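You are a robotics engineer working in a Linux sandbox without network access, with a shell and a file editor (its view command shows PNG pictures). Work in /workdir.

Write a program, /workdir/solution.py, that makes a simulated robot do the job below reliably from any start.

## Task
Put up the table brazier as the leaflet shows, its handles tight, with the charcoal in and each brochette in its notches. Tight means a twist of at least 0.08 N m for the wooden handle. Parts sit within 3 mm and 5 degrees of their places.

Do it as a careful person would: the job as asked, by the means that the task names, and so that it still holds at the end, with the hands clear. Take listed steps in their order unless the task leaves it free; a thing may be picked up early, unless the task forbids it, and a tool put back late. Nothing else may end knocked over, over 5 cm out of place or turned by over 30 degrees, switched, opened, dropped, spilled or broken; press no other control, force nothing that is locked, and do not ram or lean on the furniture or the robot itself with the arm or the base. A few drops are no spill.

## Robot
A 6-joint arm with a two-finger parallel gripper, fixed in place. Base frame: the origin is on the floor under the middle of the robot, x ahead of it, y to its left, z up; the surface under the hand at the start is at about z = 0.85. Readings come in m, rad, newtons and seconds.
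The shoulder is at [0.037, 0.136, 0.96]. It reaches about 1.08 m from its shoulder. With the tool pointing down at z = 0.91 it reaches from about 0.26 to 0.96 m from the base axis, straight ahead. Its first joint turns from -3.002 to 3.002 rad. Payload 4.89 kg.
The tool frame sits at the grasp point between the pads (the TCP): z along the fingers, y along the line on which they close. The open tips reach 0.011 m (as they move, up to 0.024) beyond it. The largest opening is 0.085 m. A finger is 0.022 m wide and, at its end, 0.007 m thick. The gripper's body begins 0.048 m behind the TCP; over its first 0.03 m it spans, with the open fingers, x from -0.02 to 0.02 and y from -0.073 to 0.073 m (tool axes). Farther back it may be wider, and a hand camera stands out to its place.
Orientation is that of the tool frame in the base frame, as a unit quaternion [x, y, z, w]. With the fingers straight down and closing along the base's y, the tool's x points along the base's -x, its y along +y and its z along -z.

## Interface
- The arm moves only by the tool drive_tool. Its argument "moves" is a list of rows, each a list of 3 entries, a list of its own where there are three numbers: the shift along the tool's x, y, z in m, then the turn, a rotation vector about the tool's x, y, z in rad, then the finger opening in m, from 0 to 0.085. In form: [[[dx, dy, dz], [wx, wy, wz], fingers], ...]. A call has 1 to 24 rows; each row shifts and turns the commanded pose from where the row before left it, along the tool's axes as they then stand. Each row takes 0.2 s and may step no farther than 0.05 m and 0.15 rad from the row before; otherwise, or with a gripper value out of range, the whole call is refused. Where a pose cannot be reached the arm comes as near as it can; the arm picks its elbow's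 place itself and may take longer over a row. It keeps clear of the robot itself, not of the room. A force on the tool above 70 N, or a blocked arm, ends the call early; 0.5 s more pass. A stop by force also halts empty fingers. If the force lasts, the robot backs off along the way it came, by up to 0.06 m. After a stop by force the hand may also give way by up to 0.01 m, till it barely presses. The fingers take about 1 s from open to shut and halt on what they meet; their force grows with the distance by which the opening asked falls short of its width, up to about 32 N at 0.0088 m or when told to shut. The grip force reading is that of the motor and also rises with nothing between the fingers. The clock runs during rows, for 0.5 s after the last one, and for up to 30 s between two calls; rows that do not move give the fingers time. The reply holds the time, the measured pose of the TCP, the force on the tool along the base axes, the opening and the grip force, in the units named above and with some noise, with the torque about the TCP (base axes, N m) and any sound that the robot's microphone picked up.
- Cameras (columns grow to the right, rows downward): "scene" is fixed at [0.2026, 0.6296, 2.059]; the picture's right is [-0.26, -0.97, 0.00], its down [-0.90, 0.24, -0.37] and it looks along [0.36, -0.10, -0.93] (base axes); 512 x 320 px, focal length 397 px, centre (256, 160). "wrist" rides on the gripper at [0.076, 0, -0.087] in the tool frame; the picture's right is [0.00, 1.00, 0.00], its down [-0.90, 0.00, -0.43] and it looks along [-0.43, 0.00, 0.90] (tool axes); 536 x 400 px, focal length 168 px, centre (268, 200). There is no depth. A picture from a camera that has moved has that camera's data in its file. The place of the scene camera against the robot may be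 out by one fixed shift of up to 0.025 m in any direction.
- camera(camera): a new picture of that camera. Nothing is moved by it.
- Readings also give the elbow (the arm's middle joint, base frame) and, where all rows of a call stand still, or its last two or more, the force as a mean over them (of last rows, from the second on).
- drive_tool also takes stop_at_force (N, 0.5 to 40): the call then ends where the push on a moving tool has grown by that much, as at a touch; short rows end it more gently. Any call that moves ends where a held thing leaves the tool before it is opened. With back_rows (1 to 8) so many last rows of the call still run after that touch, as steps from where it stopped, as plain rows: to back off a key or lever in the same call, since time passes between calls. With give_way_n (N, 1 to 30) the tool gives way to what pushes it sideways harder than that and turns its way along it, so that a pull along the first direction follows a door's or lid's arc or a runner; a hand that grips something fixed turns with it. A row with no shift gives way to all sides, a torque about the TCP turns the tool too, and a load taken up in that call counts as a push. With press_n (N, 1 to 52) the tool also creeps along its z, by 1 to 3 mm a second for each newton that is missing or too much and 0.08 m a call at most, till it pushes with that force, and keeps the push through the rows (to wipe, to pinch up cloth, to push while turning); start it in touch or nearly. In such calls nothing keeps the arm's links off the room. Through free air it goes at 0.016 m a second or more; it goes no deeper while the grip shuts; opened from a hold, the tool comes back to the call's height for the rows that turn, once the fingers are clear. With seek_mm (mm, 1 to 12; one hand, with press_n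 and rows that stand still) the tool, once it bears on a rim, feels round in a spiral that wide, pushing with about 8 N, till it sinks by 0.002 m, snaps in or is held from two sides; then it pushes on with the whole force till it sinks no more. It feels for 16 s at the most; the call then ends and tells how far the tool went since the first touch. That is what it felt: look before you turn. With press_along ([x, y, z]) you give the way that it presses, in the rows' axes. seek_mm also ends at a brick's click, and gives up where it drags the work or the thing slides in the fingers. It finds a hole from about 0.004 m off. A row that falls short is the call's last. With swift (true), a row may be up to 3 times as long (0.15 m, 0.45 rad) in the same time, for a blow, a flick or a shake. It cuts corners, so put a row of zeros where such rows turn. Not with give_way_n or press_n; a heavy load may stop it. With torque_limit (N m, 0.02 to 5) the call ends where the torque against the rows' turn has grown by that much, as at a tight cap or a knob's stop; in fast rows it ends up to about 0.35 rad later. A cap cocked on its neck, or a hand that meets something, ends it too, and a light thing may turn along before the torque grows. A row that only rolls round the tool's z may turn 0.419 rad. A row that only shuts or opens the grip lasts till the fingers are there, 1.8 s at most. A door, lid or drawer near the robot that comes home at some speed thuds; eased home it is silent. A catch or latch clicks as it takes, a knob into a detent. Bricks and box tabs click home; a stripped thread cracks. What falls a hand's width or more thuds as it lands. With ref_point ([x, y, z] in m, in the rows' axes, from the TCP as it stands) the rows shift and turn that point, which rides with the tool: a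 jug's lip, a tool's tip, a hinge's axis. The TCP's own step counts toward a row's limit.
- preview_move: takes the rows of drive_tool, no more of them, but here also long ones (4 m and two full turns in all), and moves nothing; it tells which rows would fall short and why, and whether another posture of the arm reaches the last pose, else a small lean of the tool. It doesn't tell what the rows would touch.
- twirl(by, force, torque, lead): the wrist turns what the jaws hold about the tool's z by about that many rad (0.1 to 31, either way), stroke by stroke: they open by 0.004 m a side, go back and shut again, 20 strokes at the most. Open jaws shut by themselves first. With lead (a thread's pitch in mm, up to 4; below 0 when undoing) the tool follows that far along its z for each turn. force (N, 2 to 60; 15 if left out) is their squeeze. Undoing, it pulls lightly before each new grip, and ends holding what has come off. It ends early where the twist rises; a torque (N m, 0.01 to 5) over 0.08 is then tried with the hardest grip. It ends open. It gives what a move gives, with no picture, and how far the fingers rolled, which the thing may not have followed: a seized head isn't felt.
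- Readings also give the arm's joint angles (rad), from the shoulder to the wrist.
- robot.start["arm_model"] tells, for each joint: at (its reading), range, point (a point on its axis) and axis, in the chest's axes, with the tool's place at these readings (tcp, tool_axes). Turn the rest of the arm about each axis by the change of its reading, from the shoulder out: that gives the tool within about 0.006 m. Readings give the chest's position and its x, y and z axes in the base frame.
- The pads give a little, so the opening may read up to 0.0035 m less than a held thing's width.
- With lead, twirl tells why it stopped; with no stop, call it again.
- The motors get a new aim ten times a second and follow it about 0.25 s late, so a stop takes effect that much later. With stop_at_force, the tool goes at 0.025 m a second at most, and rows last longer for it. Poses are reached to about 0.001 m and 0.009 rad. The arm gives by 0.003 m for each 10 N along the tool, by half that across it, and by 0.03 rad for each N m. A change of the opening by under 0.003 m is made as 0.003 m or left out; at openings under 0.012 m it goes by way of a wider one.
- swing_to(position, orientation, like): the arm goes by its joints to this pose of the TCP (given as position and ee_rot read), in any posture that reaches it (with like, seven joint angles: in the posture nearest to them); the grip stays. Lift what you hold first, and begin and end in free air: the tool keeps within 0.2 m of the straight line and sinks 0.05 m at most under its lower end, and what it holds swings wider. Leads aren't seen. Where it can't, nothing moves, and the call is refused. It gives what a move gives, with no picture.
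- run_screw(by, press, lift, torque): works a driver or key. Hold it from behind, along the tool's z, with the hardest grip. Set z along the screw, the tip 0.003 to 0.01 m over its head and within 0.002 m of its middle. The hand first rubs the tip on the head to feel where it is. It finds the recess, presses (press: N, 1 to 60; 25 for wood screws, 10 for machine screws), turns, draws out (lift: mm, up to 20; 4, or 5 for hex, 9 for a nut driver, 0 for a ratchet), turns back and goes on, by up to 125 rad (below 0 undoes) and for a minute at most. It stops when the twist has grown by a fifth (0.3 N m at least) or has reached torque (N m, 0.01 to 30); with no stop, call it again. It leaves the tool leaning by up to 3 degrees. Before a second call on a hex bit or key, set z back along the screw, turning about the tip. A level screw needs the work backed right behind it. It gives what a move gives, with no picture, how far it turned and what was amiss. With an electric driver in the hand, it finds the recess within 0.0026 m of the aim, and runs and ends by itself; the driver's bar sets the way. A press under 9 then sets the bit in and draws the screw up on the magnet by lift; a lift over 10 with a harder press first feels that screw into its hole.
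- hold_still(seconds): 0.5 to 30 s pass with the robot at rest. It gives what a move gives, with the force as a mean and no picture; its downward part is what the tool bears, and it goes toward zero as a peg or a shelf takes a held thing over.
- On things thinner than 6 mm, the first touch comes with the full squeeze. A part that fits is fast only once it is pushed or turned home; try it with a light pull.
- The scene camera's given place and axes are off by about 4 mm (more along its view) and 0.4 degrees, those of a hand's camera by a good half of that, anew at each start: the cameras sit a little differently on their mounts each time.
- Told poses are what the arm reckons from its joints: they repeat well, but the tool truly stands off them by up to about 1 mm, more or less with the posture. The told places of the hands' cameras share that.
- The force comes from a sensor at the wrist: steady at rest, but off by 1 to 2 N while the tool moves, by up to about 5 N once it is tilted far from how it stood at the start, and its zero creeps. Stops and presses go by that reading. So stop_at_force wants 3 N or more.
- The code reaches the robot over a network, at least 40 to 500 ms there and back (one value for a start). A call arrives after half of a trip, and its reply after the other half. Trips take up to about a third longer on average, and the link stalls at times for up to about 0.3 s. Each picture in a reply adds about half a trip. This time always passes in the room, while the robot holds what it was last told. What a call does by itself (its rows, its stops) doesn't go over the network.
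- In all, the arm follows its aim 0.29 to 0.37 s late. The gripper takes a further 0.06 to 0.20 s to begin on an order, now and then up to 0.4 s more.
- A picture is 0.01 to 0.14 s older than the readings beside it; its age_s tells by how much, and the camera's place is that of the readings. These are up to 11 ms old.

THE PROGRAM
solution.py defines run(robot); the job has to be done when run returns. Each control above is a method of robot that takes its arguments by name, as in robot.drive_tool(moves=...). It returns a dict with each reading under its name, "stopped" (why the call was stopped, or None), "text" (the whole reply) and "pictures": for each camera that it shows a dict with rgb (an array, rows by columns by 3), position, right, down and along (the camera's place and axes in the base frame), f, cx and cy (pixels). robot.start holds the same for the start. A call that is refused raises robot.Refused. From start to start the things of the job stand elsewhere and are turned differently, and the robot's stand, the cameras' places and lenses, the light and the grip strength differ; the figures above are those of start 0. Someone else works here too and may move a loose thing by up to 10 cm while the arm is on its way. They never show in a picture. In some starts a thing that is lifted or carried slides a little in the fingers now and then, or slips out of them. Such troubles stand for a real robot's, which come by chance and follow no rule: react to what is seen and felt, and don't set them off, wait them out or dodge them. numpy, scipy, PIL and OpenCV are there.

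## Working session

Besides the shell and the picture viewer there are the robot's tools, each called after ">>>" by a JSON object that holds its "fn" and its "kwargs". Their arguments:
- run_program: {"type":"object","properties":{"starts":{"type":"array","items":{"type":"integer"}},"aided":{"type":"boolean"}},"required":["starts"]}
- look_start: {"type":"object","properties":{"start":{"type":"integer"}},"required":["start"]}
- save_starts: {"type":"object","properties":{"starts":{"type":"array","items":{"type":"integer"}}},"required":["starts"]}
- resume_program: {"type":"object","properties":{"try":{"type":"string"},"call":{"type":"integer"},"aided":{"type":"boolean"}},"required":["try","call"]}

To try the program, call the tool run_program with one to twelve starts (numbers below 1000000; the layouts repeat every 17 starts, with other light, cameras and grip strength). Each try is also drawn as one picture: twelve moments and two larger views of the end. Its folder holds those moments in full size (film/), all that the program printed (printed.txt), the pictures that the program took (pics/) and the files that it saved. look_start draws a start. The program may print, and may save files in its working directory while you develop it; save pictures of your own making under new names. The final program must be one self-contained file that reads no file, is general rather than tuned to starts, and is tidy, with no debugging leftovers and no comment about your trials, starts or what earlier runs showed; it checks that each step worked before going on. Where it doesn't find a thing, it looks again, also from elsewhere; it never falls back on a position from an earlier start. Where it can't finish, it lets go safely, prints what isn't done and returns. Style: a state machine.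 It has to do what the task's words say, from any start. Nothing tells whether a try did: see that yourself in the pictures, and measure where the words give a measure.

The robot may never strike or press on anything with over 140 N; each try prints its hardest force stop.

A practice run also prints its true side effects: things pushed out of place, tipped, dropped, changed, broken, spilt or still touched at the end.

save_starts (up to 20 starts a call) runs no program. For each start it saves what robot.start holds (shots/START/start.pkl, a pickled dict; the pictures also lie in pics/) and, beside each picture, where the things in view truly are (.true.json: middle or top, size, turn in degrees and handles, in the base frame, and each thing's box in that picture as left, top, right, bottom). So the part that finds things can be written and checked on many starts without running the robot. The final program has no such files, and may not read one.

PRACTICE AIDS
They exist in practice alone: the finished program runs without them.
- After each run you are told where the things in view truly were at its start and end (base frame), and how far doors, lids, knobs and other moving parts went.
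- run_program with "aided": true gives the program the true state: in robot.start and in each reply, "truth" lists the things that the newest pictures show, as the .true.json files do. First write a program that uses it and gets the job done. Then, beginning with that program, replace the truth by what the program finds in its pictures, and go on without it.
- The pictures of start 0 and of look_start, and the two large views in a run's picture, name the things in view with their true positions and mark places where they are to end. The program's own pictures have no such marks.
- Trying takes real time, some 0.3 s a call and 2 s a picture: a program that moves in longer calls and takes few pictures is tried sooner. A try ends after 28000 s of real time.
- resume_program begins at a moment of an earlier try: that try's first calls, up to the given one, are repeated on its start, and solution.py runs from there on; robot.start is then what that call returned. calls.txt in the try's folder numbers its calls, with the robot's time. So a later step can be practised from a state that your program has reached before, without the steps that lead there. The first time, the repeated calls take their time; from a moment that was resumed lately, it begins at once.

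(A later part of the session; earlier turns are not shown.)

```bash
cd /workdir && cat src/50_room.py src/55_search.py src/60_arm.py
```

```text
# ---------------------------------------------------------------- free space

class Room:
    """A height map of the table and the things on it, in the board's axes."""

    CELL = 1.5 * MM
    CORNER = np.array([-0.55, -0.9])
    CELLS = (667, 1200)
    GROWTH = (1, 1, 2, 4, 6)
    WIDEST = sum(GROWTH) * CELL

    def __init__(self, board, things):
        self.origin = board.pose
        self.back = inverse(board.pose)
        self.heights = np.full(self.CELLS, -BOARD_THICKNESS, np.float32)
        for thing in (board, *things):
            for solid in thing.shape.solids:
                self.add(carry(self.back @ thing.pose, solid))

    def add(self, solid):
        low, high = self.cell(solid.min(0)), self.cell(solid.max(0)) + 1
        xs, ys = (self.CORNER[k] + np.arange(low[k], high[k], dtype=np.float32) * self.CELL for k in (0, 1))
        top, bottom = np.full((len(xs), len(ys)), solid[:, 2].max()), solid[:, 2].min()
        for a, b, c, d in np.unique(ConvexHull(solid).equations.round(6), axis=0):
            level = (0.4 * self.CELL * math.hypot(a, b) - a * xs[:, None] - b * ys - d) / math.copysign(max(abs(c), 1e-6), c)
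            top, bottom = (np.minimum(top, level), bottom) if math.copysign(1, c) > 0 else (top, np.maximum(bottom, level))
        patch = self.heights[low[0]:high[0], low[1]:high[1]]
        patch[:] = np.where(top >= bottom - 1e-5, np.maximum(patch, top), patch)

    def cell(self, local):
        return np.clip(np.rint((local[..., :2] - self.CORNER) / self.CELL), 0, np.subtract(self.CELLS, 1)).astype(int)

    def grown(self):
        maps = [self.heights]
        for cells in self.GROWTH:
            maps.append(cv2.dilate(maps[-1], cv2.getStructuringElement(cv2.MORPH_ELLIPSE, (2 * cells + 1,) * 2)))
        return np.stack(maps, -1)

    def above(self, points):
        """How high each point stands over what lies under it."""
        local = carry(self.back, points)
        cell = self.cell(local)
        return local[..., 2] - self.heights[cell[..., 0], cell[..., 1]]

    def ground(self, points):
        """The points dropped onto what is broad enough to bear a part; none on tall things."""
        local = carry(self.back, points)
        heights = cv2.morphologyEx(self.heights, cv2.MORPH_OPEN, np.ones((23, 23)))[tuple(self.cell(local).T)]
        return carry(self.origin, np.c_[local[:, :2], heights][heights < 0.06])

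    def clearance(self, points):
        """The least distance of the points from anything in the map, up to WIDEST; below zero, inside."""
        local = carry(self.back, points)
        cell = self.cell(local)
        gaps = local[..., 2:] - self.grown[cell[..., 0], cell[..., 1]]
        return np.minimum(gaps, np.cumsum((0,) + self.GROWTH) * self.CELL).max(-1).min(-1)

    def in_sight(self, eye, points):
        shares = np.geomspace(0.03, 1, 40)[:, None, None]
        return (self.above(points + shares * (eye - points)) > -1 * MM).all(0)

    def settle(self, shape, at):
        """The pose in which the shape comes to rest here, tipping over an edge if it must."""
        middle = carry(at, shape.middle)
        points = carry(at, shape.skin) - middle
        tilt = np.eye(3)
        for step in (12, 6, 3, 1.5):
            tilts = np.array([tilt] + [turn(spin[:3, 0], k * step * DEG)[:3, :3] @ tilt for spin in spins(8) for k in (1, 2)])
            needs = -self.above(points @ tilts.transpose(0, 2, 1) + middle).min(1)
            best = np.argmin(needs + 0.2 * MM * (np.arange(len(tilts)) > 0))
            tilt = tilts[best]
        return pose(middle + needs[best] * EZ, tilt) @ pose(-middle) @ at


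# ---------------------------------------------------------------- finding things

def board_guesses(view):
    """Rough poses of the board in the scene picture, best first: a long plank of wood,
    the dark frame on its middle, the green sides along its far edge."""
    cell, height = 6 * MM, 25 * MM
    x, y = np.meshgrid(np.arange(-0.17, 0.18, cell), np.arange(-0.5, 0.5, cell), indexing="ij")
    plank = (np.abs(x + 5 * MM) < 0.115) & (np.abs(y) < 0.469)
    frame = (np.abs(x) < 0.056) & (np.abs(y) < 0.12)
    sides = (np.abs(x - 0.112) < 0.022) & (np.abs(y) < 0.23)
    patterns = np.float32([plank & ~frame & ~sides, 1 - 0.4 * plank - 1.2 * frame - 0.8 * sides, sides])
    red, green, blue = np.moveaxis(np.log(view.image + 10), -1, 0)
    features = [red - blue, green, np.maximum(green - red, -0.1)]
    floor = np.stack(np.meshgrid(np.arange(-0.1, 1.4, cell), np.arange(-1.4, 1.4, cell), [0], indexing="ij"), -1)[:, :, 0]
    faint = np.float32(0.03 * (np.indices(floor.shape[:2]).sum(0) % 2))
    found = []
    for yaw in np.arange(-60, 61, 2) * DEG:
        plane = shift(z=TABLE_HEIGHT + height) @ turn(EZ, yaw)
        spots, inside = view.pixels(carry(plane, floor))
        match = sum(cv2.matchTemplate(np.where(inside, view.sample(feature, spots), np.median(feature)) + faint,
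                                      pattern, cv2.TM_CCOEFF_NORMED) for feature, pattern in zip(features, patterns))
        corner = np.unravel_index(match.argmax(), match.shape)
        found.append((match.max(), plane @ pose(floor[corner] - (x[0, 0], y[0, 0], height - BOARD_THICKNESS))))
    return apart(found, 0.08)


def apart(scored, distance, centre=(0, 0, 0)):
    """The best of the scored poses, each with its centre at least the distance from all better ones."""
    kept, places = [], np.zeros((0, 3))
    for score, at in sorted(scored, key=lambda item: -item[0]):
        if (norm(places - carry(at, centre)) > distance).all():
            kept.append((score, at))
            places = np.vstack([places, carry(at, centre)])
    return kept


def tints(rgb):
    red, green, blue = np.moveaxis(np.log(rgb + 8), -1, 0)
    return np.stack([red - green, blue - green, green], -1)


def likeness(tint, colour):
    """How well tints, less that of the table, go with a colour: 1 within its ranges, 0 well outside."""
    low, high = np.array(colour, np.float32).T
    outside = np.maximum(np.maximum(low - tint, tint - high), 0) / np.float32((0.07, 0.07, 0.2))
    return np.clip(1 - outside.sum(-1), 0, 1)


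class Sweep:
    """A view made ready for trying many poses at once: edges by direction, colours, and what is covered."""

    BINS = 8

    def __init__(self, view, white):
        self.view = view
        self.tint = tints(view.image) - np.float32(white)
        self.colours = {}
        dx, dy = (cv2.Sobel(view.image, -1, *order) / 8 for order in ((1, 0), (0, 1)))
        even, odd = (dx * dx - dy * dy).sum(2), 2 * (dx * dy).sum(2)
        size = np.hypot(even, odd) + 1e-6
        strength = view.strength(np.sqrt(size))
        leeway = np.ones((3, 3) if view.eye[2] > TABLE_HEIGHT + 0.2 else (5, 5))
        layers = []
        for angle in np.arange(self.BINS) * 2 * math.pi / self.BINS:
            layer = strength * np.maximum((even * math.cos(angle) + odd * math.sin(angle)) / size, 0) ** 2
            layer = cv2.dilate(layer.astype(np.float32), leeway)
            layers.append(layer - 0.6 * cv2.blur(layer, (17, 17)))
        self.edges = np.stack(layers)
        self.free = np.pad(np.ones(np.subtract(size.shape, 4), np.float32), 2)
        self.cover(view.gripper)

    def cover(self, thing):
        for solid in thing.shape.solids:
            points = carry(thing.pose, solid)
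            spots, inside = self.view.pixels(points[(points - self.view.eye) @ self.view.camera[:3, 2] > 0.005])
            if inside.any():
                outline = cv2.convexHull(spots.round().astype(np.int32))
                cv2.fillConvexPoly(self.free, outline, 0)
                cv2.polylines(self.free, [outline], True, 0, 2)

    def locate(self, points, places):
        """Pixels of the points, shifted to each of the places."""
        view = self.view
        shifts, local = np.float32(places @ view.camera[:3, :3]).T, np.float32(carry(inverse(view.camera), points)).T
        x, y, z = shifts[:, :, None] + local[:, None]
        scale = np.float32(view.focal) / np.maximum(z, 1e-3)
        return tuple(np.clip(side * scale + np.float32(view.centre[k] + 0.5), 0, view.size[k] - 1).astype(np.int32)
                     for side, k in ((y, 1), (x, 0)))

    def painted(self, points, colour, places):
        """For each place, how many of the points show the colour and how many show at all, as shares."""
        if colour not in self.colours:
            self.colours[colour] = likeness(self.tint, colour)
        pixels = self.locate(points, places)
        free = self.free[pixels]
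        return np.array([(self.colours[colour][pixels] * free).mean(1), free.mean(1)])

    def outlined(self, shape, axes, places):
        """For each place, how much of the shape's outline lies on edges and how much shows, as shares."""
        middle = pose(places.mean(0), axes)
        points, ways, one, two, _ = shape.edges
        to_eye = carry(inverse(middle), self.view.eye) - points
        pick = np.flatnonzero((one * to_eye).sum(1) * (two * to_eye).sum(1) < 0)
        pick = pick[::max(1, len(pick) // 50)]
        points, ways = points[pick] @ axes.T, ways[pick] @ axes.T
        along = np.subtract(*(self.view.pixels(points + middle[:3, 3] + k * MM * ways)[0] for k in (1, 0)))
        bins = np.rint(np.arctan2(along[:, 0], -along[:, 1]) / math.pi * self.BINS).astype(int) % self.BINS
        pixels = self.locate(points, places)
        free = self.free[pixels]
        return np.array([(self.edges[(bins, *pixels)] * free).mean(1), free.mean(1)])


def pooled(shares, unseen=0.0):
    hits, shown = sum(shares)
    return (hits + 0.1 * unseen) / (shown + 0.1)


def colouring(paint, axes, places, sweeps):
    """For each place, the least share of any lot of paint that shows right; all but the first may be hidden."""
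    shares = [pooled((sweep.painted(points @ axes.T, colour, places) for sweep in sweeps), 0.7 * bool(k))
              for k, (points, colour) in enumerate(paint)]
    return np.min([np.ones(len(places))] + shares, axis=0)


def scan(shape, paint, rests, sweeps, ground, heap=None):
    """Poses, best first, at which the shape's outline and colours show if it rests on the ground points,
    or, with a room for a heap, on whatever stands at them."""
    found = []
    tiles = np.unique(np.floor(ground[:, :2] / 0.08), axis=0, return_inverse=True)[1]
    for tile in range(tiles.max(initial=-1) + 1):
        points = ground[tiles == tile]
        shown = [sweep.free[sweep.locate(np.zeros((1, 3)), points)].mean() for sweep in sweeps]
        order = np.argsort([(share + 0.01) ** -1 * norm(sweep.view.eye - points[0]) for share, sweep in zip(shown, sweeps)])
        near = [sweeps[k] for k in order[:3]]
        glimpses = ([(box((0,), (0,), (z,)), paint[0][1])] for z in ((8, 30, 55, 80, 105) if heap else (8, 40)))
        if paint and max(colouring(glimpse, np.eye(3), points, near).max() for glimpse in glimpses) < 0.4:
            continue
        for rest in rests:
            axes = rest[:3, :3]
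            lowest = shape.corners[(shape.corners @ axes[2]).argmin()]
            places = points - (*(axes @ shape.middle)[:2], lowest @ axes[2] - rest[2, 3])
            if heap:
                feelers = np.vstack([lowest, shape.skin[::len(shape.skin) // 28]])
                places[:, 2] -= heap.above(places[:, None] + feelers @ axes.T).min(1)
            coloured = colouring(paint, axes, places, near)
            places, coloured = places[coloured > 0.45], coloured[coloured > 0.45]
            if len(places):
                scores = coloured * pooled(sweep.outlined(shape, axes, places) for sweep in near)
                best = np.argsort(-scores)[:40]
                far = best[norm(places[best] - places[best[0]]) > 0.02]
                found += [(scores[k], pose(places[k], axes)) for k in (best[0], *far[:1])]
    return apart([item for item in found if item[0] > 0.08], 0.014, shape.middle)


# ---------------------------------------------------------------- the arm

class Chain:
    """The arm's kinematics, elbow up. A posture holds base, shoulder and elbow angles,
    then the pitch, roll and spin of the tool against the plane of the arm."""

    BALL = lathe([(1000, 0), (700, -700), (0, -1000)], sides=8)[:17]

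    def __init__(self, start):
        model = start["arm_model"]
        points, axes = np.array(model["point"]), unit(model["axis"])
        side = axes[1]

        def length(first, second):
            link = points[second] - points[first]
            return norm(link - (link @ side) * side)

        self.foot = points[0] + start["chest position"]
        self.upper, self.fore = length(1, 3), length(3, 4)
        self.sideways = (points[5] - points[0]) @ side
        self.wrist = (points[5] - points[6]) @ axes[5]
        self.flange = norm(model["tcp"] - points[5] + self.wrist * axes[5])
        self.last_spin = model["range"][6][1]

    def joints(self, posture):
        """Places of the elbow and of the three wrist joints, and the pose of the tool."""
        base, shoulder, elbow, pitch, roll, spin = posture
        plane = pose(self.foot) @ turn(EZ, base)
        first = self.upper * np.array([math.sin(shoulder), 0, math.cos(shoulder)])
        second = first + self.fore * np.array([math.sin(shoulder + elbow), 0, math.cos(shoulder + elbow)])
        third = second + self.sideways * EY
        head = plane @ pose(third) @ turn(EY, pitch) @ shift(x=self.wrist)
        tool = head @ turn(EX, roll) @ turn(EZ, spin) @ DOWNWARD @ shift(z=self.flange)
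        return np.vstack([carry(plane, [first, second, third]), head[:3, 3]]), tool

    def tool(self, posture):
        return self.joints(posture)[1]

    def solve(self, tool, spare=0.2):
        """The posture that puts the tool at this pose, or None. The elbow has to be bent by the spare angle,
        and the wrist has to keep a third of that from its limits."""
        x, y, z = tool[:3, 3] - self.flange * tool[:3, 2] - self.foot
        radius = math.hypot(x, y)
        if radius < 0.3:
            return None
        base = math.atan2(y, x) - math.asin(self.sideways / radius)
        axes = (turn(EZ, -base) @ tool @ DOWNWARD)[:3, :3]
        pitch, roll = math.atan2(axes[0, 2], axes[2, 2]), -math.asin(np.clip(axes[1, 2], -1, 1))
        spin = math.atan2(axes[1, 0], axes[1, 1])
        out = math.sqrt(radius ** 2 - self.sideways ** 2) - self.wrist * math.cos(pitch)
        up = z + self.wrist * math.sin(pitch)
        bend = (out ** 2 + up ** 2 - self.upper ** 2 - self.fore ** 2) / (2 * self.upper * self.fore)
        if not -0.85 < bend < math.cos(spare) or abs(spin) > self.last_spin - spare / 3 or abs(roll) > 1.25:
            return None
        elbow = math.acos(bend)
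        shoulder = math.atan2(out, up) - math.atan2(self.fore * math.sin(elbow), self.upper + self.fore * bend)
        return np.array([base, shoulder, elbow, pitch, roll, spin]) if shoulder + elbow - pitch > spare / 3 - 1.1 else None

    def body(self, posture):
        """Points on the underside of the forearm and the wrist."""
        (elbow, first, second, third), tool = self.joints(posture)
        centres = [first + share * (elbow - first) for share in (0, 0.15, 0.3, 0.5)]
        centres += [(first + second) / 2, second, second + 0.3 * (second - third), third, third - 0.04 * tool[:3, 2]]
        return (np.array(centres)[:, None] + 0.052 * self.BALL).reshape(-1, 3)


class Arm:
    """Drives the robot along poses and keeps its latest readings."""

    MOST_ROWS = 24
    LEAST_STEP = np.repeat((1 * MM, 0.5 * DEG), 3)

    def __init__(self, robot):
        self.robot = robot
        self.chain = Chain(robot.start)
        self.read(robot.start)
        self.aim = self.tool
        self.opening = min(self.width, WIDE_OPEN)
        self.correction = HOME

    def read(self, reply):
        self.reply = reply
        self.tool = pose(reply["position"], Rotation.from_quat(reply["ee_rot"]).as_matrix())
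        self.width = reply["width"]
        self.force = np.array(reply.get("mean force", reply["ft_force"]))

    def drive(self, poses, **options):
        """Runs one row for each pose; tells whether the call went through to its end."""
        steps = [between(a, b) for a, b in zip([self.aim] + poses, poses)]
        rows = [[step[:3].tolist(), step[3:].tolist(), float(self.opening)] for step in steps]
        self.read(self.robot.drive_tool(moves=rows, **options))
        error = between(poses[-1], self.tool)
        arrived = not self.reply["stopped"] and norm(error[:3]) < 5 * MM and norm(error[3:]) < 0.05
        travelled = norm(np.sum(steps, axis=0)[:3]) > 0.06
        self.aim = blend(poses[-1], self.tool, 0.3 * travelled) if arrived else self.tool
        return arrived

    def follow(self, path, stride, **options):
        """Goes through the poses in rows of the stride at most, starting and stopping gently."""
        path = [self.aim] + list(path)
        steps = np.array([between(a, b) for a, b in zip(path, path[1:])])
        costs = np.maximum(norm(steps[:, :3]) / stride, norm(steps[:, 3:]) / min(4.5 * stride, 0.14))
        marks = np.r_[0, np.cumsum(costs + 1e-6)]
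        calls = math.ceil(marks[-1] / (self.MOST_ROWS - 4))
        count = math.ceil(marks[-1] / calls) + 4
        ease = np.cumsum(np.minimum(np.minimum(np.arange(1, count + 1), np.arange(count, 0, -1)), 3))
        for call in range(calls):
            places = np.interp((call + ease / ease[-1]) / calls * marks[-1], marks, np.arange(len(path)))
            starts = np.minimum(places.astype(int), len(path) - 2)
            if not self.drive([blend(path[k], path[k + 1], at - k) for k, at in zip(starts, places)], **options):
                return False
        return True

    def trim(self, goal):
        """Takes out what the readings show is left between the tool and the goal, in the arm's least steps."""
        for _ in range(2):
            step = np.trunc(between(self.tool, goal) / self.LEAST_STEP * 1.7).clip(-1, 1) * self.LEAST_STEP
            if step.any():
                self.drive([self.aim @ nudge(step)])

    def feel(self, goal, force, stride=2 * MM):
        """Goes slowly to the goal; tells whether it got there without a touch."""
        return self.follow([goal], stride, stop_at_force=force)

    def grip(self, opening):
        """Sets the fingers and waits for them."""
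        if abs(opening - self.opening) > 0.5 * MM:
            self.opening = float(np.clip(opening, 0, WIDE_OPEN))
            self.drive([self.aim] * 3)

    def twirl(self, **options):
        """Turns what the fingers hold; they end open."""
        self.read(self.robot.twirl(**options))
        self.aim, self.opening = self.tool, self.width

    def look(self):
        picture = self.robot.camera(camera="wrist")["pictures"]["wrist"]
        return View(picture, self.correction, Thing(hand(self.width, whole=False), self.tool))


class Route:
    """Finds ways for the hand, and for what it holds, through a room."""

    MARGIN = 11 * MM

    def __init__(self, chain, room, opening, load=None):
        self.chain = chain
        self.room = room
        self.points = hand(opening).skin
        if load is not None:
            self.points = np.vstack([self.points, carry(load.pose, load.shape.skin)])
        self.droop = np.outer((np.arange(len(self.points)) >= len(hand(opening).skin)) * norm(self.points), -0.06 * EZ)

    def clearance(self, posture):
        points = carry(self.chain.tool(posture), self.points) + self.droop
        return self.room.clearance(np.vstack([points, self.chain.body(posture)]))

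    def straight(self, start, goal):
        """Postures along the straight line between two poses of the tool, or None."""
        step = between(start, goal)
        count = 1 + int(max(norm(step[:3]) / (6 * MM), norm(step[3:]) / 0.04))
        postures = [self.chain.solve(start @ nudge(step * k / count), min(0.02 * k, 0.1)) for k in range(count + 1)]
        if any(posture is None for posture in postures) or np.abs(np.diff(postures, axis=0)).max() > 1:
            return None
        return postures

    @staticmethod
    def swing(start, goal):
        count = 2 + int(np.abs(goal - start) @ (0.8, 0.8, 0.5, 0.25, 0.25, 0.12) / (14 * MM))
        return list(np.linspace(start, goal, count))

    def exits(self, posture, retreat):
        """Ways up from a posture, each with its length and its legs. They draw in toward the robot where
        the reach ends, and go on level, away from the back of the table, by the retreat."""
        tool = self.chain.tool(posture)
        inward = unit((self.chain.foot - tool[:3, 3]) * (1, 1, 0))
        yield 0, [[posture]]
        for height in (0.025, 0.05, 0.08, 0.12, 0.17, 0.25):
            ways = (self.straight(tool, pose(height * (EZ + share * inward)) @ tool) for share in (0, 0.2, 0.4, 0.7, 1.2))
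            for way in itertools.islice(filter(None, ways), 1):
                yield height, [way]
                top = self.chain.tool(way[-1])
                level = retreat and self.straight(top, shift(-retreat) @ top)
                if level:
                    yield height + retreat, [way, level]

    def plan(self, start, goal):
        """Legs of tool poses that lead from the start to the goal clear of everything, or None."""
        inward = unit(self.chain.foot - start[:3, 3])
        starts = (self.chain.solve(pose(k * 2 * MM * inward) @ start, 0.02) for k in range(15))
        ends = [next((posture for posture in starts if posture is not None), None), self.chain.solve(goal, 0.02)]
        if any(posture is None for posture in ends):
            return None
        return self.search(ends, 0.2, 0) or self.search(ends, 0.04, 0.09)

    def search(self, ends, widening, retreat):
        """Tries ever higher ways; the clearance at either end has to widen to the margin at the given rate."""
        tools = [self.chain.tool(posture) for posture in ends]
        slack = [min(self.clearance(posture), self.MARGIN) - 1.6 * MM for posture in ends]

        def clear(legs):
            postures = [posture for leg in legs for posture in leg]
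            for posture in postures[1::3] + postures[2::3] + postures[::3]:
                away = [norm(self.chain.tool(posture)[:2, 3] - end[:2, 3]) for end in tools]
                if self.clearance(posture) < min(self.MARGIN, *(room + widening * far for room, far in zip(slack, away))):
                    return False
            return True

        ups, downs = ([way for way in self.exits(posture, retreat) if clear(way[1])] for posture in ends)
        for (_, up), (_, down) in sorted(itertools.product(ups, downs), key=lambda pair: pair[0][0] + pair[1][0]):
            first, last = up[-1][-1], down[-1][-1]
            for bends in ([], [(0, -0.15, 0.15, 0, 0, 0)], [(0, -0.45, 0.55, 0, 0, 0)]):
                stops = [first, *((first + last) / 2 + bend for bend in bends), last]
                swings = [self.swing(a, b) for a, b in zip(stops, stops[1:])]
                if clear(swings):
                    legs = up + swings + [leg[::-1] for leg in down[::-1]]
                    return [[self.chain.tool(posture) for posture in leg[1:]] for leg in legs if len(leg) > 1]
        return None
```

```bash
cd /workdir && cat src/70_site.py src/80_plan.py
```

```text
# ---------------------------------------------------------------- the work place as it is known

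LEAST_MERIT = 0.42
SURE_MERIT = 0.5
DROOPS = (0.25, 0.8, 1.8)  # radians for each metre by which a part's middle lies beside the pads
LEVEL = belief((1, 1, 0.4), (0.05, 0.05, 0.2))
UNSEEN = Shape([box((-280, 120), (-520, 650), (-12, 65))])


def grid(centre, xs, ys, step):
    """Points on a level grid round a pose, along its own axes."""
    return carry(centre, [(x, y, 0) for x in np.arange(xs[0], xs[1] + step / 2, step)
                          for y in np.arange(ys[0], ys[1] + step / 2, step)])


class Site:
    """The board, the frame and the parts that have been found."""

    def __init__(self, board_pose):
        self.board = Thing(BOARD, board_pose)
        self.frame = Thing(FRAME, raised(board_pose, FRAME_HEIGHT))
        self.parts = []
        self.surveys = 0
        self.white = np.zeros(3)

    def things(self, without=None):
        return [thing for thing in (Thing(FITTINGS, self.board.pose), self.frame, *self.parts) if thing is not without]

    def room(self, without=None):
        around = [CLUTTER] if self.surveys else [CLUTTER, UNSEEN]
        return Room(self.board, [Thing(shape, self.board.pose) for shape in around] + self.things(without))

    def lay(self, frame_pose):
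        self.frame.pose = frame_pose
        self.board.pose = raised(frame_pose, -FRAME_HEIGHT)

    def undone(self):
        return [step for step in range(len(STEPS)) if not any(part.step == step for part in self.parts)]

    def bearer(self, step):
        """The thing that a step's part sits on, and the pose in which the leaflet has that thing."""
        if STEPS[step].kind is not CHARCOAL:
            return self.frame, self.frame.pose
        grate = next(part for part in self.parts if part.kind is FIRE_GRATE)
        nominal = [self.frame.pose @ STEPS[grate.step].seat @ twin for twin in FIRE_GRATE.twins]
        return grate, min(nominal, key=lambda at: norm(between(grate.pose, at)[3:]))

    def seat(self, step):
        bearer, nominal = self.bearer(step)
        return bearer.pose @ inverse(nominal) @ self.frame.pose @ STEPS[step].seat

    def on_stud(self, part):
        return any(part.misfit(self.frame.pose @ step.seat)[0] < 0.01 for step in STEPS if step.kind is KNOB)

    def way_out(self, part):
        """The shortest level shift that takes a part from under the frame."""
        points = carry(inverse(self.frame.pose) @ part.pose, part.shape.skin)
        under = points[points[:, 2] < -4 * MM] * (1, 1, 0) - 1.5 * MM * EZ
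        ways = (k * 5 * MM * spin[:3, 0] for k in range(12) for spin in spins(12))
        return self.frame.pose[:3, :3] @ next((way for way in ways if (FRAME.depth(under + way) < -3 * MM).all()), np.zeros(3))

    def drift(self, thing, view):
        """The small shift by which a view shows a level thing off its known pose."""
        return fit(thing.shape, thing.pose, [view], self.things(thing), LEVEL, (3, 2, 1.5)) @ inverse(thing.pose)

    def register(self, views):
        """Takes the arm's small errors out of views that show the frame."""
        self.track(views)
        for view in views:
            view.camera = inverse(self.drift(self.frame, view)) @ view.camera
        return views

    def track(self, views):
        """Follows the frame, with all that sits on it, if the views show that it has been pushed."""
        frame, others = self.frame, self.things(self.frame)
        at = fit(FRAME, frame.pose, views, others, belief((8, 8, 0.4), (0.05, 0.05, 3)), (8, 5, 3, 1.5))
        shown = sum(len(tracing.points) for tracing in tracings(FRAME, at, views, others))
        if shown < 300 or norm(carry(at - frame.pose, FRAME.corners)).max() < 2.2 * MM:
            return
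        if support(FRAME, at, views, others) > max(support(FRAME, frame.pose, views, others) + 0.12, 0.4):
            push = at @ inverse(frame.pose)
            for thing in [frame] + [part for part in self.parts if part.step is not None]:
                thing.pose = push @ thing.pose

    def find_frame(self, views, reach):
        """Looks for the frame near its supposed pose; tells whether it is there."""
        rests = [pose(axes=self.frame.pose[:3, :3]) @ turn(EZ, yaw * DEG) for yaw in range(-6, 7, 2)]
        ground = grid(self.board.pose, (-reach, reach), (-reach, reach), 3 * MM)
        for _, at in scan(FRAME, [], rests, [Sweep(view, self.white) for view in views], ground)[:3]:
            at = fit(FRAME, at, views, (), belief(8, (0.02, 0.02, 3)))
            if support(FRAME, at, views) > 0.4:
                self.lay(at)
                return True
        return False

    def take_white(self, views):
        """Takes the table's colour from the strip in front of the board."""
        strip = grid(raised(self.board.pose, -BOARD_THICKNESS), (-0.25, -0.14), (-0.4, 0.4), 0.02)
        seen = [view.sample(view.image, view.pixels(strip)[0][None])[0][view.sees(strip)] for view in views]
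        self.white = np.median(tints(np.vstack(seen)), axis=0)

    def merit(self, kind, at, views, others):
        """How well the views bear out a part of this kind at this pose, from 0 to 1."""
        shares = []
        for points, colour in kind.paint:
            points = carry(at, points)
            seen = [view.sample(view.image, view.pixels(points)[0][None])[0][view.sees(points, others)] for view in views]
            if len(np.vstack(seen)):
                shares.append(likeness(tints(np.vstack(seen)) - self.white, colour).mean())
        return kind.credit * support(kind.shape, at, views, others) * min(1, 1.5 * min(shares, default=0))

    def refine(self, kind, starts, views, others, room):
        """The best fit that rests on something, with its merit: from several starting poses, then from its rivals."""
        best = 0.0, starts[0]
        for _ in range(3):
            before = best[0]
            for start in starts:
                at = fit(kind.shape, start, views, others, belief(6, 12))
                heights = room.above(carry(at, kind.shape.skin))
                if heights.min() < 7 * MM and np.percentile(heights, 25) > -4 * MM:
                    best = max(best, (self.merit(kind, at, views, others), at), key=lambda item: item[0])
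            starts = [best[1] @ rival for rival in kind.rivals if best[0] > before + 0.05]
        return best

    def measure(self, part, views, seat=None):
        """Fits a part anew in close views; returns the merit. It is taken to stand level on what is
        under it, or in the seat that it was put in, unless the views speak against that."""
        kind, room, others, starts = part.kind, self.room(part), self.things(part), [part.pose]
        if kind is CHARCOAL:
            starts += [pose(part.middle, tilt[:3, :3]) for tilt in leans((15, 40, 90), 8)]
        merit, at = self.refine(kind, starts, views, others, room)
        at = min((at @ twin for twin in kind.twins), key=lambda twin: round(-twin[2, 2], 3))
        if seat is not None:
            seat = min((seat @ twin for twin in kind.twins), key=lambda twin: norm(between(twin, at)[3:]))
        else:
            axis = at[:3, 2 if kind.round else np.abs(at[2, :3]).argmax()]
            if abs(axis[2]) > math.cos(10 * DEG):
                seat = plumb(at, axis * np.sign(axis[2]), kind.shape.middle)
                seat = raised(seat, -room.above(carry(seat, kind.shape.skin)).min())
        if seat is not None:
            firmness, fits = belief((3, 3, 0.2), (0.1, 0.1, 2), pose(axes=seat[:3, :3].T)), []
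            for start in [seat] + [seat @ rival for rival in kind.rivals if np.abs(rival - HOME).max() < 0.1 and norm(rival[:3, 3]) < 5 * MM]:
                level = fit(kind.shape, start, views, others, firmness, (4, 2.5, 1.5))
                fits.append((self.merit(kind, level, views, others), level, norm((level - start)[:3, 3])))
            rated, level, _ = max(fits, key=lambda item: item[0] - 0.015 * item[2] / MM)
            if rated > merit - 0.07:
                merit, at = max(merit, rated), level
        if merit > LEAST_MERIT:
            part.pose = at
        return merit

    def confirm(self, part, view, earlier):
        """Tells whether a last view shows the part where the earlier ones did, and adds it to the fit."""
        others = self.things(part)
        at = fit(part.shape, part.pose, [view], others, belief(2, 2), (3, 2, 1.5))
        if norm(carry(at, part.shape.middle) - part.middle) > 3 * MM or self.merit(part.kind, at, [view], others) < 0.3:
            return False
        part.pose = fit(part.shape, part.pose, [view, *earlier], others, belief(2, 0.1), (2, 1.5))
        return True

    def held(self, part, taken, width, view):
        """The part's pose against the tool as a view shows it, given that at the grip. It droops where its weight
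        hangs beside the pads. It may have sunk or swung between them, which a plate seen on edge does not show."""
        tool, others = view.gripper.pose, self.things(part)
        pads = shift(z=fingertip(width) - 7 * MM) @ turn(EY, math.atan2(-tool[2, 0], -tool[2, 2]))
        grasp = inverse(taken) @ pads
        lever = carry(taken, part.shape.middle)[1]
        guesses = [(0.2, 0, 0, 0.2, 0.1)]
        if np.ptp(carry(taken, part.shape.corners)[:, 1]) > 5 * MM:
            guesses += [(0.08, sunk, 0, 2.5, 0.3) for sunk in (4, 8)]
            guesses += [(-0.002 * abs(swing), sunk, swing, 2, 3) for sunk in (0, 4) for swing in (-22, -14, -6, 6, 14, 22)]
        best = 0.0, taken
        droops = lever * np.array(DROOPS if abs(lever) > 0.01 else DROOPS[:1])
        for droop, (trust, sunk, swing, loose_z, loose_swing) in itertools.product(droops, guesses):
            start = tool @ pads @ nudge((0, 0, sunk * MM, droop, swing * DEG, 0)) @ inverse(grasp)
            firmness = belief((0.2, 0.6, loose_z), (0.05 + 0.5 * abs(droop) / DEG, loose_swing, 0.02), grasp)
            at = fit(part.shape, start, [view], others, firmness, (4, 2.5, 1.5))
            best = max(best, (support(part.shape, at, [view], others) + trust, inverse(tool) @ at), key=lambda item: item[0])
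        return best[1]

    def follow(self, thing, views):
        """Fits a level thing anew that may have been nudged."""
        thing.pose = fit(thing.shape, thing.pose, views, self.things(thing), LEVEL, (3, 2, 1.5))

    def audit(self, views):
        """Forgets the loose parts that the views do not show where they were."""
        for part in [part for part in self.parts if part.step is None]:
            near, others = nearest_views(views, part), self.things(part)
            at = fit(part.shape, part.pose, near, others, belief(2, 2), (3, 2, 1.5))
            if self.merit(part.kind, at, near, others) < LEAST_MERIT:
                self.parts.remove(part)

    def missing(self, kind):
        return kind.count - sum(part.kind is kind for part in self.parts)

    def admit(self, kind, rated, least):
        """Takes the best of the rated poses for missing parts of the kind, where there is room for them."""
        for merit, at in sorted(rated, key=lambda item: -item[0]):
            part = Part(kind, at)
            if merit > least and self.missing(kind) and not any(overlap(part, other) for other in self.parts):
                self.parts.append(part)

    def find(self, kind, views, area):
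        """Looks in the views for the missing parts of a kind: in the board's holders, then all over
        the area, and at last leaning or lying on the other things."""
        if not self.missing(kind):
            return
        room = self.room()

        def rate(starts):
            return self.refine(kind, starts, nearest_views(views, Thing(kind.shape, starts[0])), self.things(), room)

        self.admit(kind, [rate([self.board.pose @ home]) for home in kind.homes], SURE_MERIT)
        for ways, heap in ((kind.attitudes, None), (kind.awry, room)):
            if self.missing(kind):
                sweeps = [Sweep(view, self.white) for view in views]
                for sweep, thing in itertools.product(sweeps, self.things()):
                    if not heap or thing in self.parts and thing.kind.paint[0][1] is kind.paint[0][1]:
                        sweep.cover(thing)
                rests = [pose(axes=self.board.pose[:3, :3]) @ rest for rest in ways]
                peaks = scan(kind.shape, kind.paint, rests, sweeps, room.ground(area), heap)[:2 * self.missing(kind) + 5]
                least = SURE_MERIT if heap and kind in (CHARCOAL, KNOB) else LEAST_MERIT
                self.admit(kind, [rate([at, room.settle(kind.shape, at)]) for _, at in peaks], least)


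def plumb(at, axis, pivot):
    """The pose turned about a point of its own so that the axis stands straight up."""
    point = carry(at, pivot)
    return pose(point) @ turn(np.cross(axis, EZ), angle_between(axis, EZ)) @ pose(-point) @ at


def nearest_views(views, thing, count=4):
    points = carry(thing.pose, thing.shape.skin[::len(thing.shape.skin) // 28])
    showing = [view for view in views if view.sees(points).mean() > 0.4] or views
    return sorted(showing, key=lambda view: norm(view.eye - thing.middle))[:count]


def overlap(first, second):
    """Whether two things reach well into each other."""
    if norm(first.middle - second.middle) > first.shape.radius + second.shape.radius:
        return False
    depths = second.shape.depth(carry(inverse(second.pose) @ first.pose, first.shape.skin))
    return depths.max() > 4 * MM or (depths > -3 * MM).mean() > 0.6


def leans(angles, count):
    return [HOME] + [turn(spin[:3, 0], angle * DEG) for angle in angles for spin in spins(count)]


def viewpoints(route, opening, now, points, distance, earlier, yaw):
    """Tool poses, best first, that show the points well: not edge on, and from other sides than the earlier eyes."""
    chain, target = route.chain, points.mean(0)
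    posture_now = chain.solve(now, 0.02)
    exposed = route.room.above(points) > -1 * MM
    spread, axes = np.linalg.svd(points - target, full_matrices=False)[1:]
    options = []
    for spin, lean, bearing in itertools.product(spins(12), leans((22, 40), 8), ((0, -0.3), (-0.4, -0.2), (0.4, -0.2), (0, -0.05))):
        tool = lean @ spin @ DOWNWARD
        camera = tool @ CAMERA_MOUNT
        way = camera[:3, :3] @ unit((*bearing, 1))
        slant = angle_between(way, -EZ)
        cost = 0.6 * angle_between(lean[:3, 2], EZ) + 3 * max(slant - 0.25 - 0.3 * bool(earlier), 0)
        cost += sum(4 * max(0.7 - angle_between(way, target - other), 0) for other in earlier)
        cost += 9 * max(0.42 - abs(way @ axes[2]), 0) * (spread[2] < 0.3 * spread[1])
        cost += 2 * angle_between(spin[:3, 0], turn(EZ, yaw)[:3, 0]) if yaw is not None else 0
        for stretch in (1, 1.3, 1.7, 2.2):
            at = pose(target - stretch * distance * way - camera[:3, 3]) @ tool
            posture = chain.solve(at, 0.25)
            if posture is not None:
                spinning = 0.1 * abs(posture[5]) + (0.2 * abs(posture[5] - posture_now[5]) if posture_now is not None else 0)
                options.append((cost + 3 * (stretch - 1) + spinning, at, posture))
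    gripper, rated = hand(opening, whole=False), []
    for cost, tool, posture in sorted(options, key=lambda option: option[0]):
        while rated and rated[0][0] < cost:
            yield rated.pop(0)[1]
        if route.clearance(posture) > 0.018:
            local = carry(inverse(tool @ CAMERA_MOUNT), points)
            seen = (np.abs(local[:, :2]) < local[:, 2:] * (1.4, 1.1)).all(1)
            seen &= ~gripper.hides(CAMERA_MOUNT[:3, 3], carry(inverse(tool), points), 2 * MM)
            seen &= route.room.in_sight(carry(tool, CAMERA_MOUNT[:3, 3]), points) | ~exposed
            rated = sorted(rated + [(cost + 5 * (1 - seen.mean()), tool)], key=lambda option: option[0])
    yield from (tool for _, tool in rated)


# ---------------------------------------------------------------- choosing grasps

APPROACH = 0.036
STEEPEST = 1.1
Stand = collections.namedtuple("Stand", "cost at tool opening lift")
Plan = collections.namedtuple("Plan", "cost grasp pick place final")
NO_STAND = Stand(np.inf, None, None, None, None)
NO_PLAN = Plan(np.inf, None, None, None, False)


def backed_off(tool, distance=APPROACH):
    return tool @ shift(z=-distance)


def alike(first, second):
    """Whether two poses of the tool put the fingers in about the same places."""
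    steps = [between(first @ spin, second) for spin in spins(2)]
    return any(norm(step[:3]) < 12 * MM and norm(step[3:]) < 12 * DEG for step in steps)


def tightness(clearance):
    """The cost of working at this clearance."""
    millimetres = np.asarray(clearance) / MM
    return np.where(millimetres >= 0, np.interp(millimetres, (0, 1.5, 4, 8), (8, 4, 1.2, 0)), np.inf)


class Access:
    """How the open hand can come to the grasps on a part that lies at one pose, and rise from there."""

    TAKING = ((14 * MM, 0), (8 * MM, 0.5), (5 * MM, 1.8))
    SETTING = ((8 * MM, 0),)

    def __init__(self, chain, room, kind, at, taking, shunned):
        self.chain, self.room, self.kind, self.shunned = chain, room, kind, shunned
        self.slacks = self.TAKING if taking else self.SETTING
        self.stands = {}
        self.poses = at @ np.array(kind.twins)
        self.tools = self.poses[:, None] @ np.array([grasp.reach if taking else grasp.tool for grasp in kind.grasps])
        heights = np.arange(14, 75, 3) * MM
        free = room.clearance(carry(at, kind.shape.skin) + heights[:, None, None] * EZ) >= (2.5 if taking else 8) * MM
        self.lift = heights[free.argmax() if free.any() else -1]
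        slants = np.arccos(np.clip(-self.tools[..., 2, 2], -1, 1))
        self.leanings = np.where(slants < STEEPEST, slants + 3 * np.abs(self.tools[..., 2, 1]), np.inf)
        self.bounds = np.full_like(self.leanings, np.inf)
        widths = np.array([grasp.width for grasp in kind.grasps])
        for width, (slack, cost) in itertools.product(set(widths), self.slacks):
            index = np.isfinite(self.leanings) & (widths == width)
            costs = self.leanings[index] + cost + self.crowding(self.tools[index], width + slack, "corners")
            self.bounds[index] = np.minimum(self.bounds[index], costs)

    def crowding(self, tools, opening, detail):
        """The cost of having the hand at these poses; its tips may come closer to things than the rest of it."""
        points = getattr(hand(opening), detail)
        tips = points[:, 2] > fingertip(opening) - 6 * MM
        points = points @ np.swapaxes(tools[..., :3, :3], -1, -2) + tools[..., None, :3, 3]
        lowest = self.room.clearance(points[..., tips, :])
        clearance = np.minimum(lowest + 2.5 * MM, self.room.clearance(points[..., ~tips, :]))
        return np.where(lowest > 0.6 * MM, tightness(clearance), np.inf)

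    def rate(self, twin, index):
        """The best stand for one grasp with the part one way round; its cost is infinite if there is none."""
        tool, grasp = self.tools[twin, index], self.kind.grasps[index]
        postures = [self.chain.solve(at, 0.14) for at in (tool, backed_off(tool), raised(tool, self.lift + 10 * MM))]
        if any(posture is None for posture in postures) or np.ptp(postures, axis=0)[5] > 1:
            return NO_STAND
        cost = self.leanings[twin, index] + 0.3 * abs(postures[0][5]) + 4 * max(0.45 - min(p[2] for p in postures), 0)
        cost += 1.5 * sum(alike(tool, other) for other in self.shunned)
        way = np.array([backed_off(tool, share * APPROACH) for share in (0, 0.3, 0.65, 1)])
        body = tightness(self.room.clearance(self.chain.body(postures[0])) - 2 * MM)
        options = [Stand(cost + extra + max(body, *self.crowding(way, grasp.width + slack, "skin")),
                         self.poses[twin], tool, max(grasp.width + slack, 13 * MM), self.lift)
                   for slack, extra in (self.slacks if grasp.tip is None else self.slacks[:1])]
        return min(options, key=lambda option: option.cost)

    def stand(self, index):
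        """The best stand for one grasp, whichever way round the part may be."""
        if index not in self.stands:
            best = NO_STAND
            for twin in np.argsort(self.bounds[:, index]):
                if self.bounds[twin, index] >= best.cost:
                    break
                best = min(best, self.rate(twin, index), key=lambda option: option.cost)
            self.stands[index] = best
        return self.stands[index]


class Planner:
    """Chooses how to take a part and how to set it down, in a room that holds everything else."""

    def __init__(self, chain, room, kind, failed=()):
        self.chain = chain
        self.room = room
        self.kind = kind
        self.costs = np.array([grasp.cost + 0.5 * sum(grasp is plan.grasp for plan in failed) for grasp in kind.grasps])
        self.shunned = [plan.pick.tool for plan in failed]
        self.known = {}

    def access(self, at, taking):
        key = at.tobytes(), taking
            self.known[key] = Access(self.chain, self.room, self.kind, at, taking, self.shunned)

    def direct(self, at, target, final):
        """The cheapest plan that brings the part from its pose to the target in one go."""
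        picks, places = self.access(at, True), self.access(target, False)
        costs = self.costs.copy()
        if final and self.kind is KNOB:
            costs[[angle_between(grasp.tool[:3, 2], -EZ) > 10 * DEG for grasp in self.kind.grasps]] = np.inf
        if abs(at[2, 1]) < math.cos(6 * DEG):
            costs[[grasp.tip is not None for grasp in self.kind.grasps]] = np.inf
        bounds = costs + picks.bounds.min(0) + places.bounds.min(0)
        best = NO_PLAN
        for index in np.argsort(bounds):
            if bounds[index] >= best.cost:
                break
            if picks.stand(index).cost < np.inf:
                pick, place = picks.stand(index), places.stand(index)
                plan = Plan(costs[index] + pick.cost + place.cost, self.kind.grasps[index], pick, place, final)
                best = min(best, plan, key=lambda option: option.cost)
        return best

    def resting_places(self, rest, start, goal):
        """A few of a rest's places that are free, the least out of the way first."""
        places, taken = self.room.origin @ np.array(rest), np.zeros((0, 3))
        for place in places[np.argsort(norm(places[:, :3, 3] - start) + norm(places[:, :3, 3] - goal))]:
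            if len(taken) < 8 and (norm(taken - place[:3, 3]) > 0.07).all():
                under = carry(place, self.kind.shape.skin)
                under[:, 2] = under[:, 2].min() + 6.1 * MM
                if self.room.clearance(under + 0.012 * np.array([[EX], [-EX], [EY], [-EY]])).min() > 5.9 * MM:
                    taken = np.vstack([taken, place[:3, 3]])
                    yield place

    def plan(self, at, seat, rests):
        """A plan that seats the part, or else one that leaves it on the table in one of the rests, from where
        it can be brought on by way of the rests before that one. Its cost is infinite if there is no way."""
        best = self.direct(at, seat, True)
        for count, rest in enumerate(rests):
            for place in self.resting_places(rest, at[:3, 3], seat[:3, 3]):
                if best.cost < 7 + count:
                    return best
                first = self.direct(at, place, False)
                if first.cost + 1.5 < best.cost:
                    cost = max(first.cost, self.plan(place, seat, rests[:count]).cost) + 1.5
                    best = min(best, first._replace(cost=cost), key=lambda option: option.cost)
        return best

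    def spill(self, at):
        """A plan that only brings the part out into the open and lays it down there."""
        places = (place for spill in self.kind.spills
                  for place in itertools.islice(self.resting_places(spill, at[:3, 3], at[:3, 3]), 3))
        return min((self.direct(at, place, False) for place in places), key=lambda plan: plan.cost, default=NO_PLAN)

    def parking(self, plan):
        """The plan changed so that it leaves the part on the table, turned as it was to be set down."""
        index = next(k for k, grasp in enumerate(self.kind.grasps) if grasp is plan.grasp)
        rest = on_table(self.kind.shape, pose(axes=(self.room.back @ plan.place.at)[:3, :3]))
        places = self.resting_places(rest, plan.pick.at[:3, 3], plan.place.at[:3, 3])
        place = min((self.access(at, False).stand(index) for at in places), key=lambda stand: stand.cost, default=NO_STAND)
        return plan._replace(cost=place.cost, place=place, final=False)

    def drags(self, at):
        """Tool poses that put the shut fingers on top of the part, each with a way to drag it into the open."""
        points = carry(at, self.kind.shape.skin)
        probes = (points + np.array([4, 12, 20])[:, None, None] * MM * EZ)[..., None, :]
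        ways = sorted((0.03 * spin[:3, 0] for spin in spins(12)), key=lambda way: -self.room.clearance(probes + way).sum())
        middle = carry(at, self.kind.shape.middle)
        top = points[~Thing(self.kind.shape, at).hides(middle + EZ, points + 0.5 * MM * EZ, 0)]
        top = top[np.argsort(norm((top - middle)[:, :2]))][:48:3]
        for way in ways[:5]:
            tools = (pose(point) @ lean @ spin @ DOWNWARD @ shift(z=-fingertip(0))
                     for lean, point, spin in itertools.product(leans((15,), 6), top, spins(8)))
            for tool in tools:
                stops = [raised(tool, APPROACH)] + [pose(share * way + 5 * MM * EZ) @ tool for share in (0, 0.5, 1)]
                if all(self.room.clearance(carry(stop, hand(0).skin)) > 2.5 * MM and self.chain.solve(stop) is not None
                       for stop in stops):
                    yield tool, way
                    break
```

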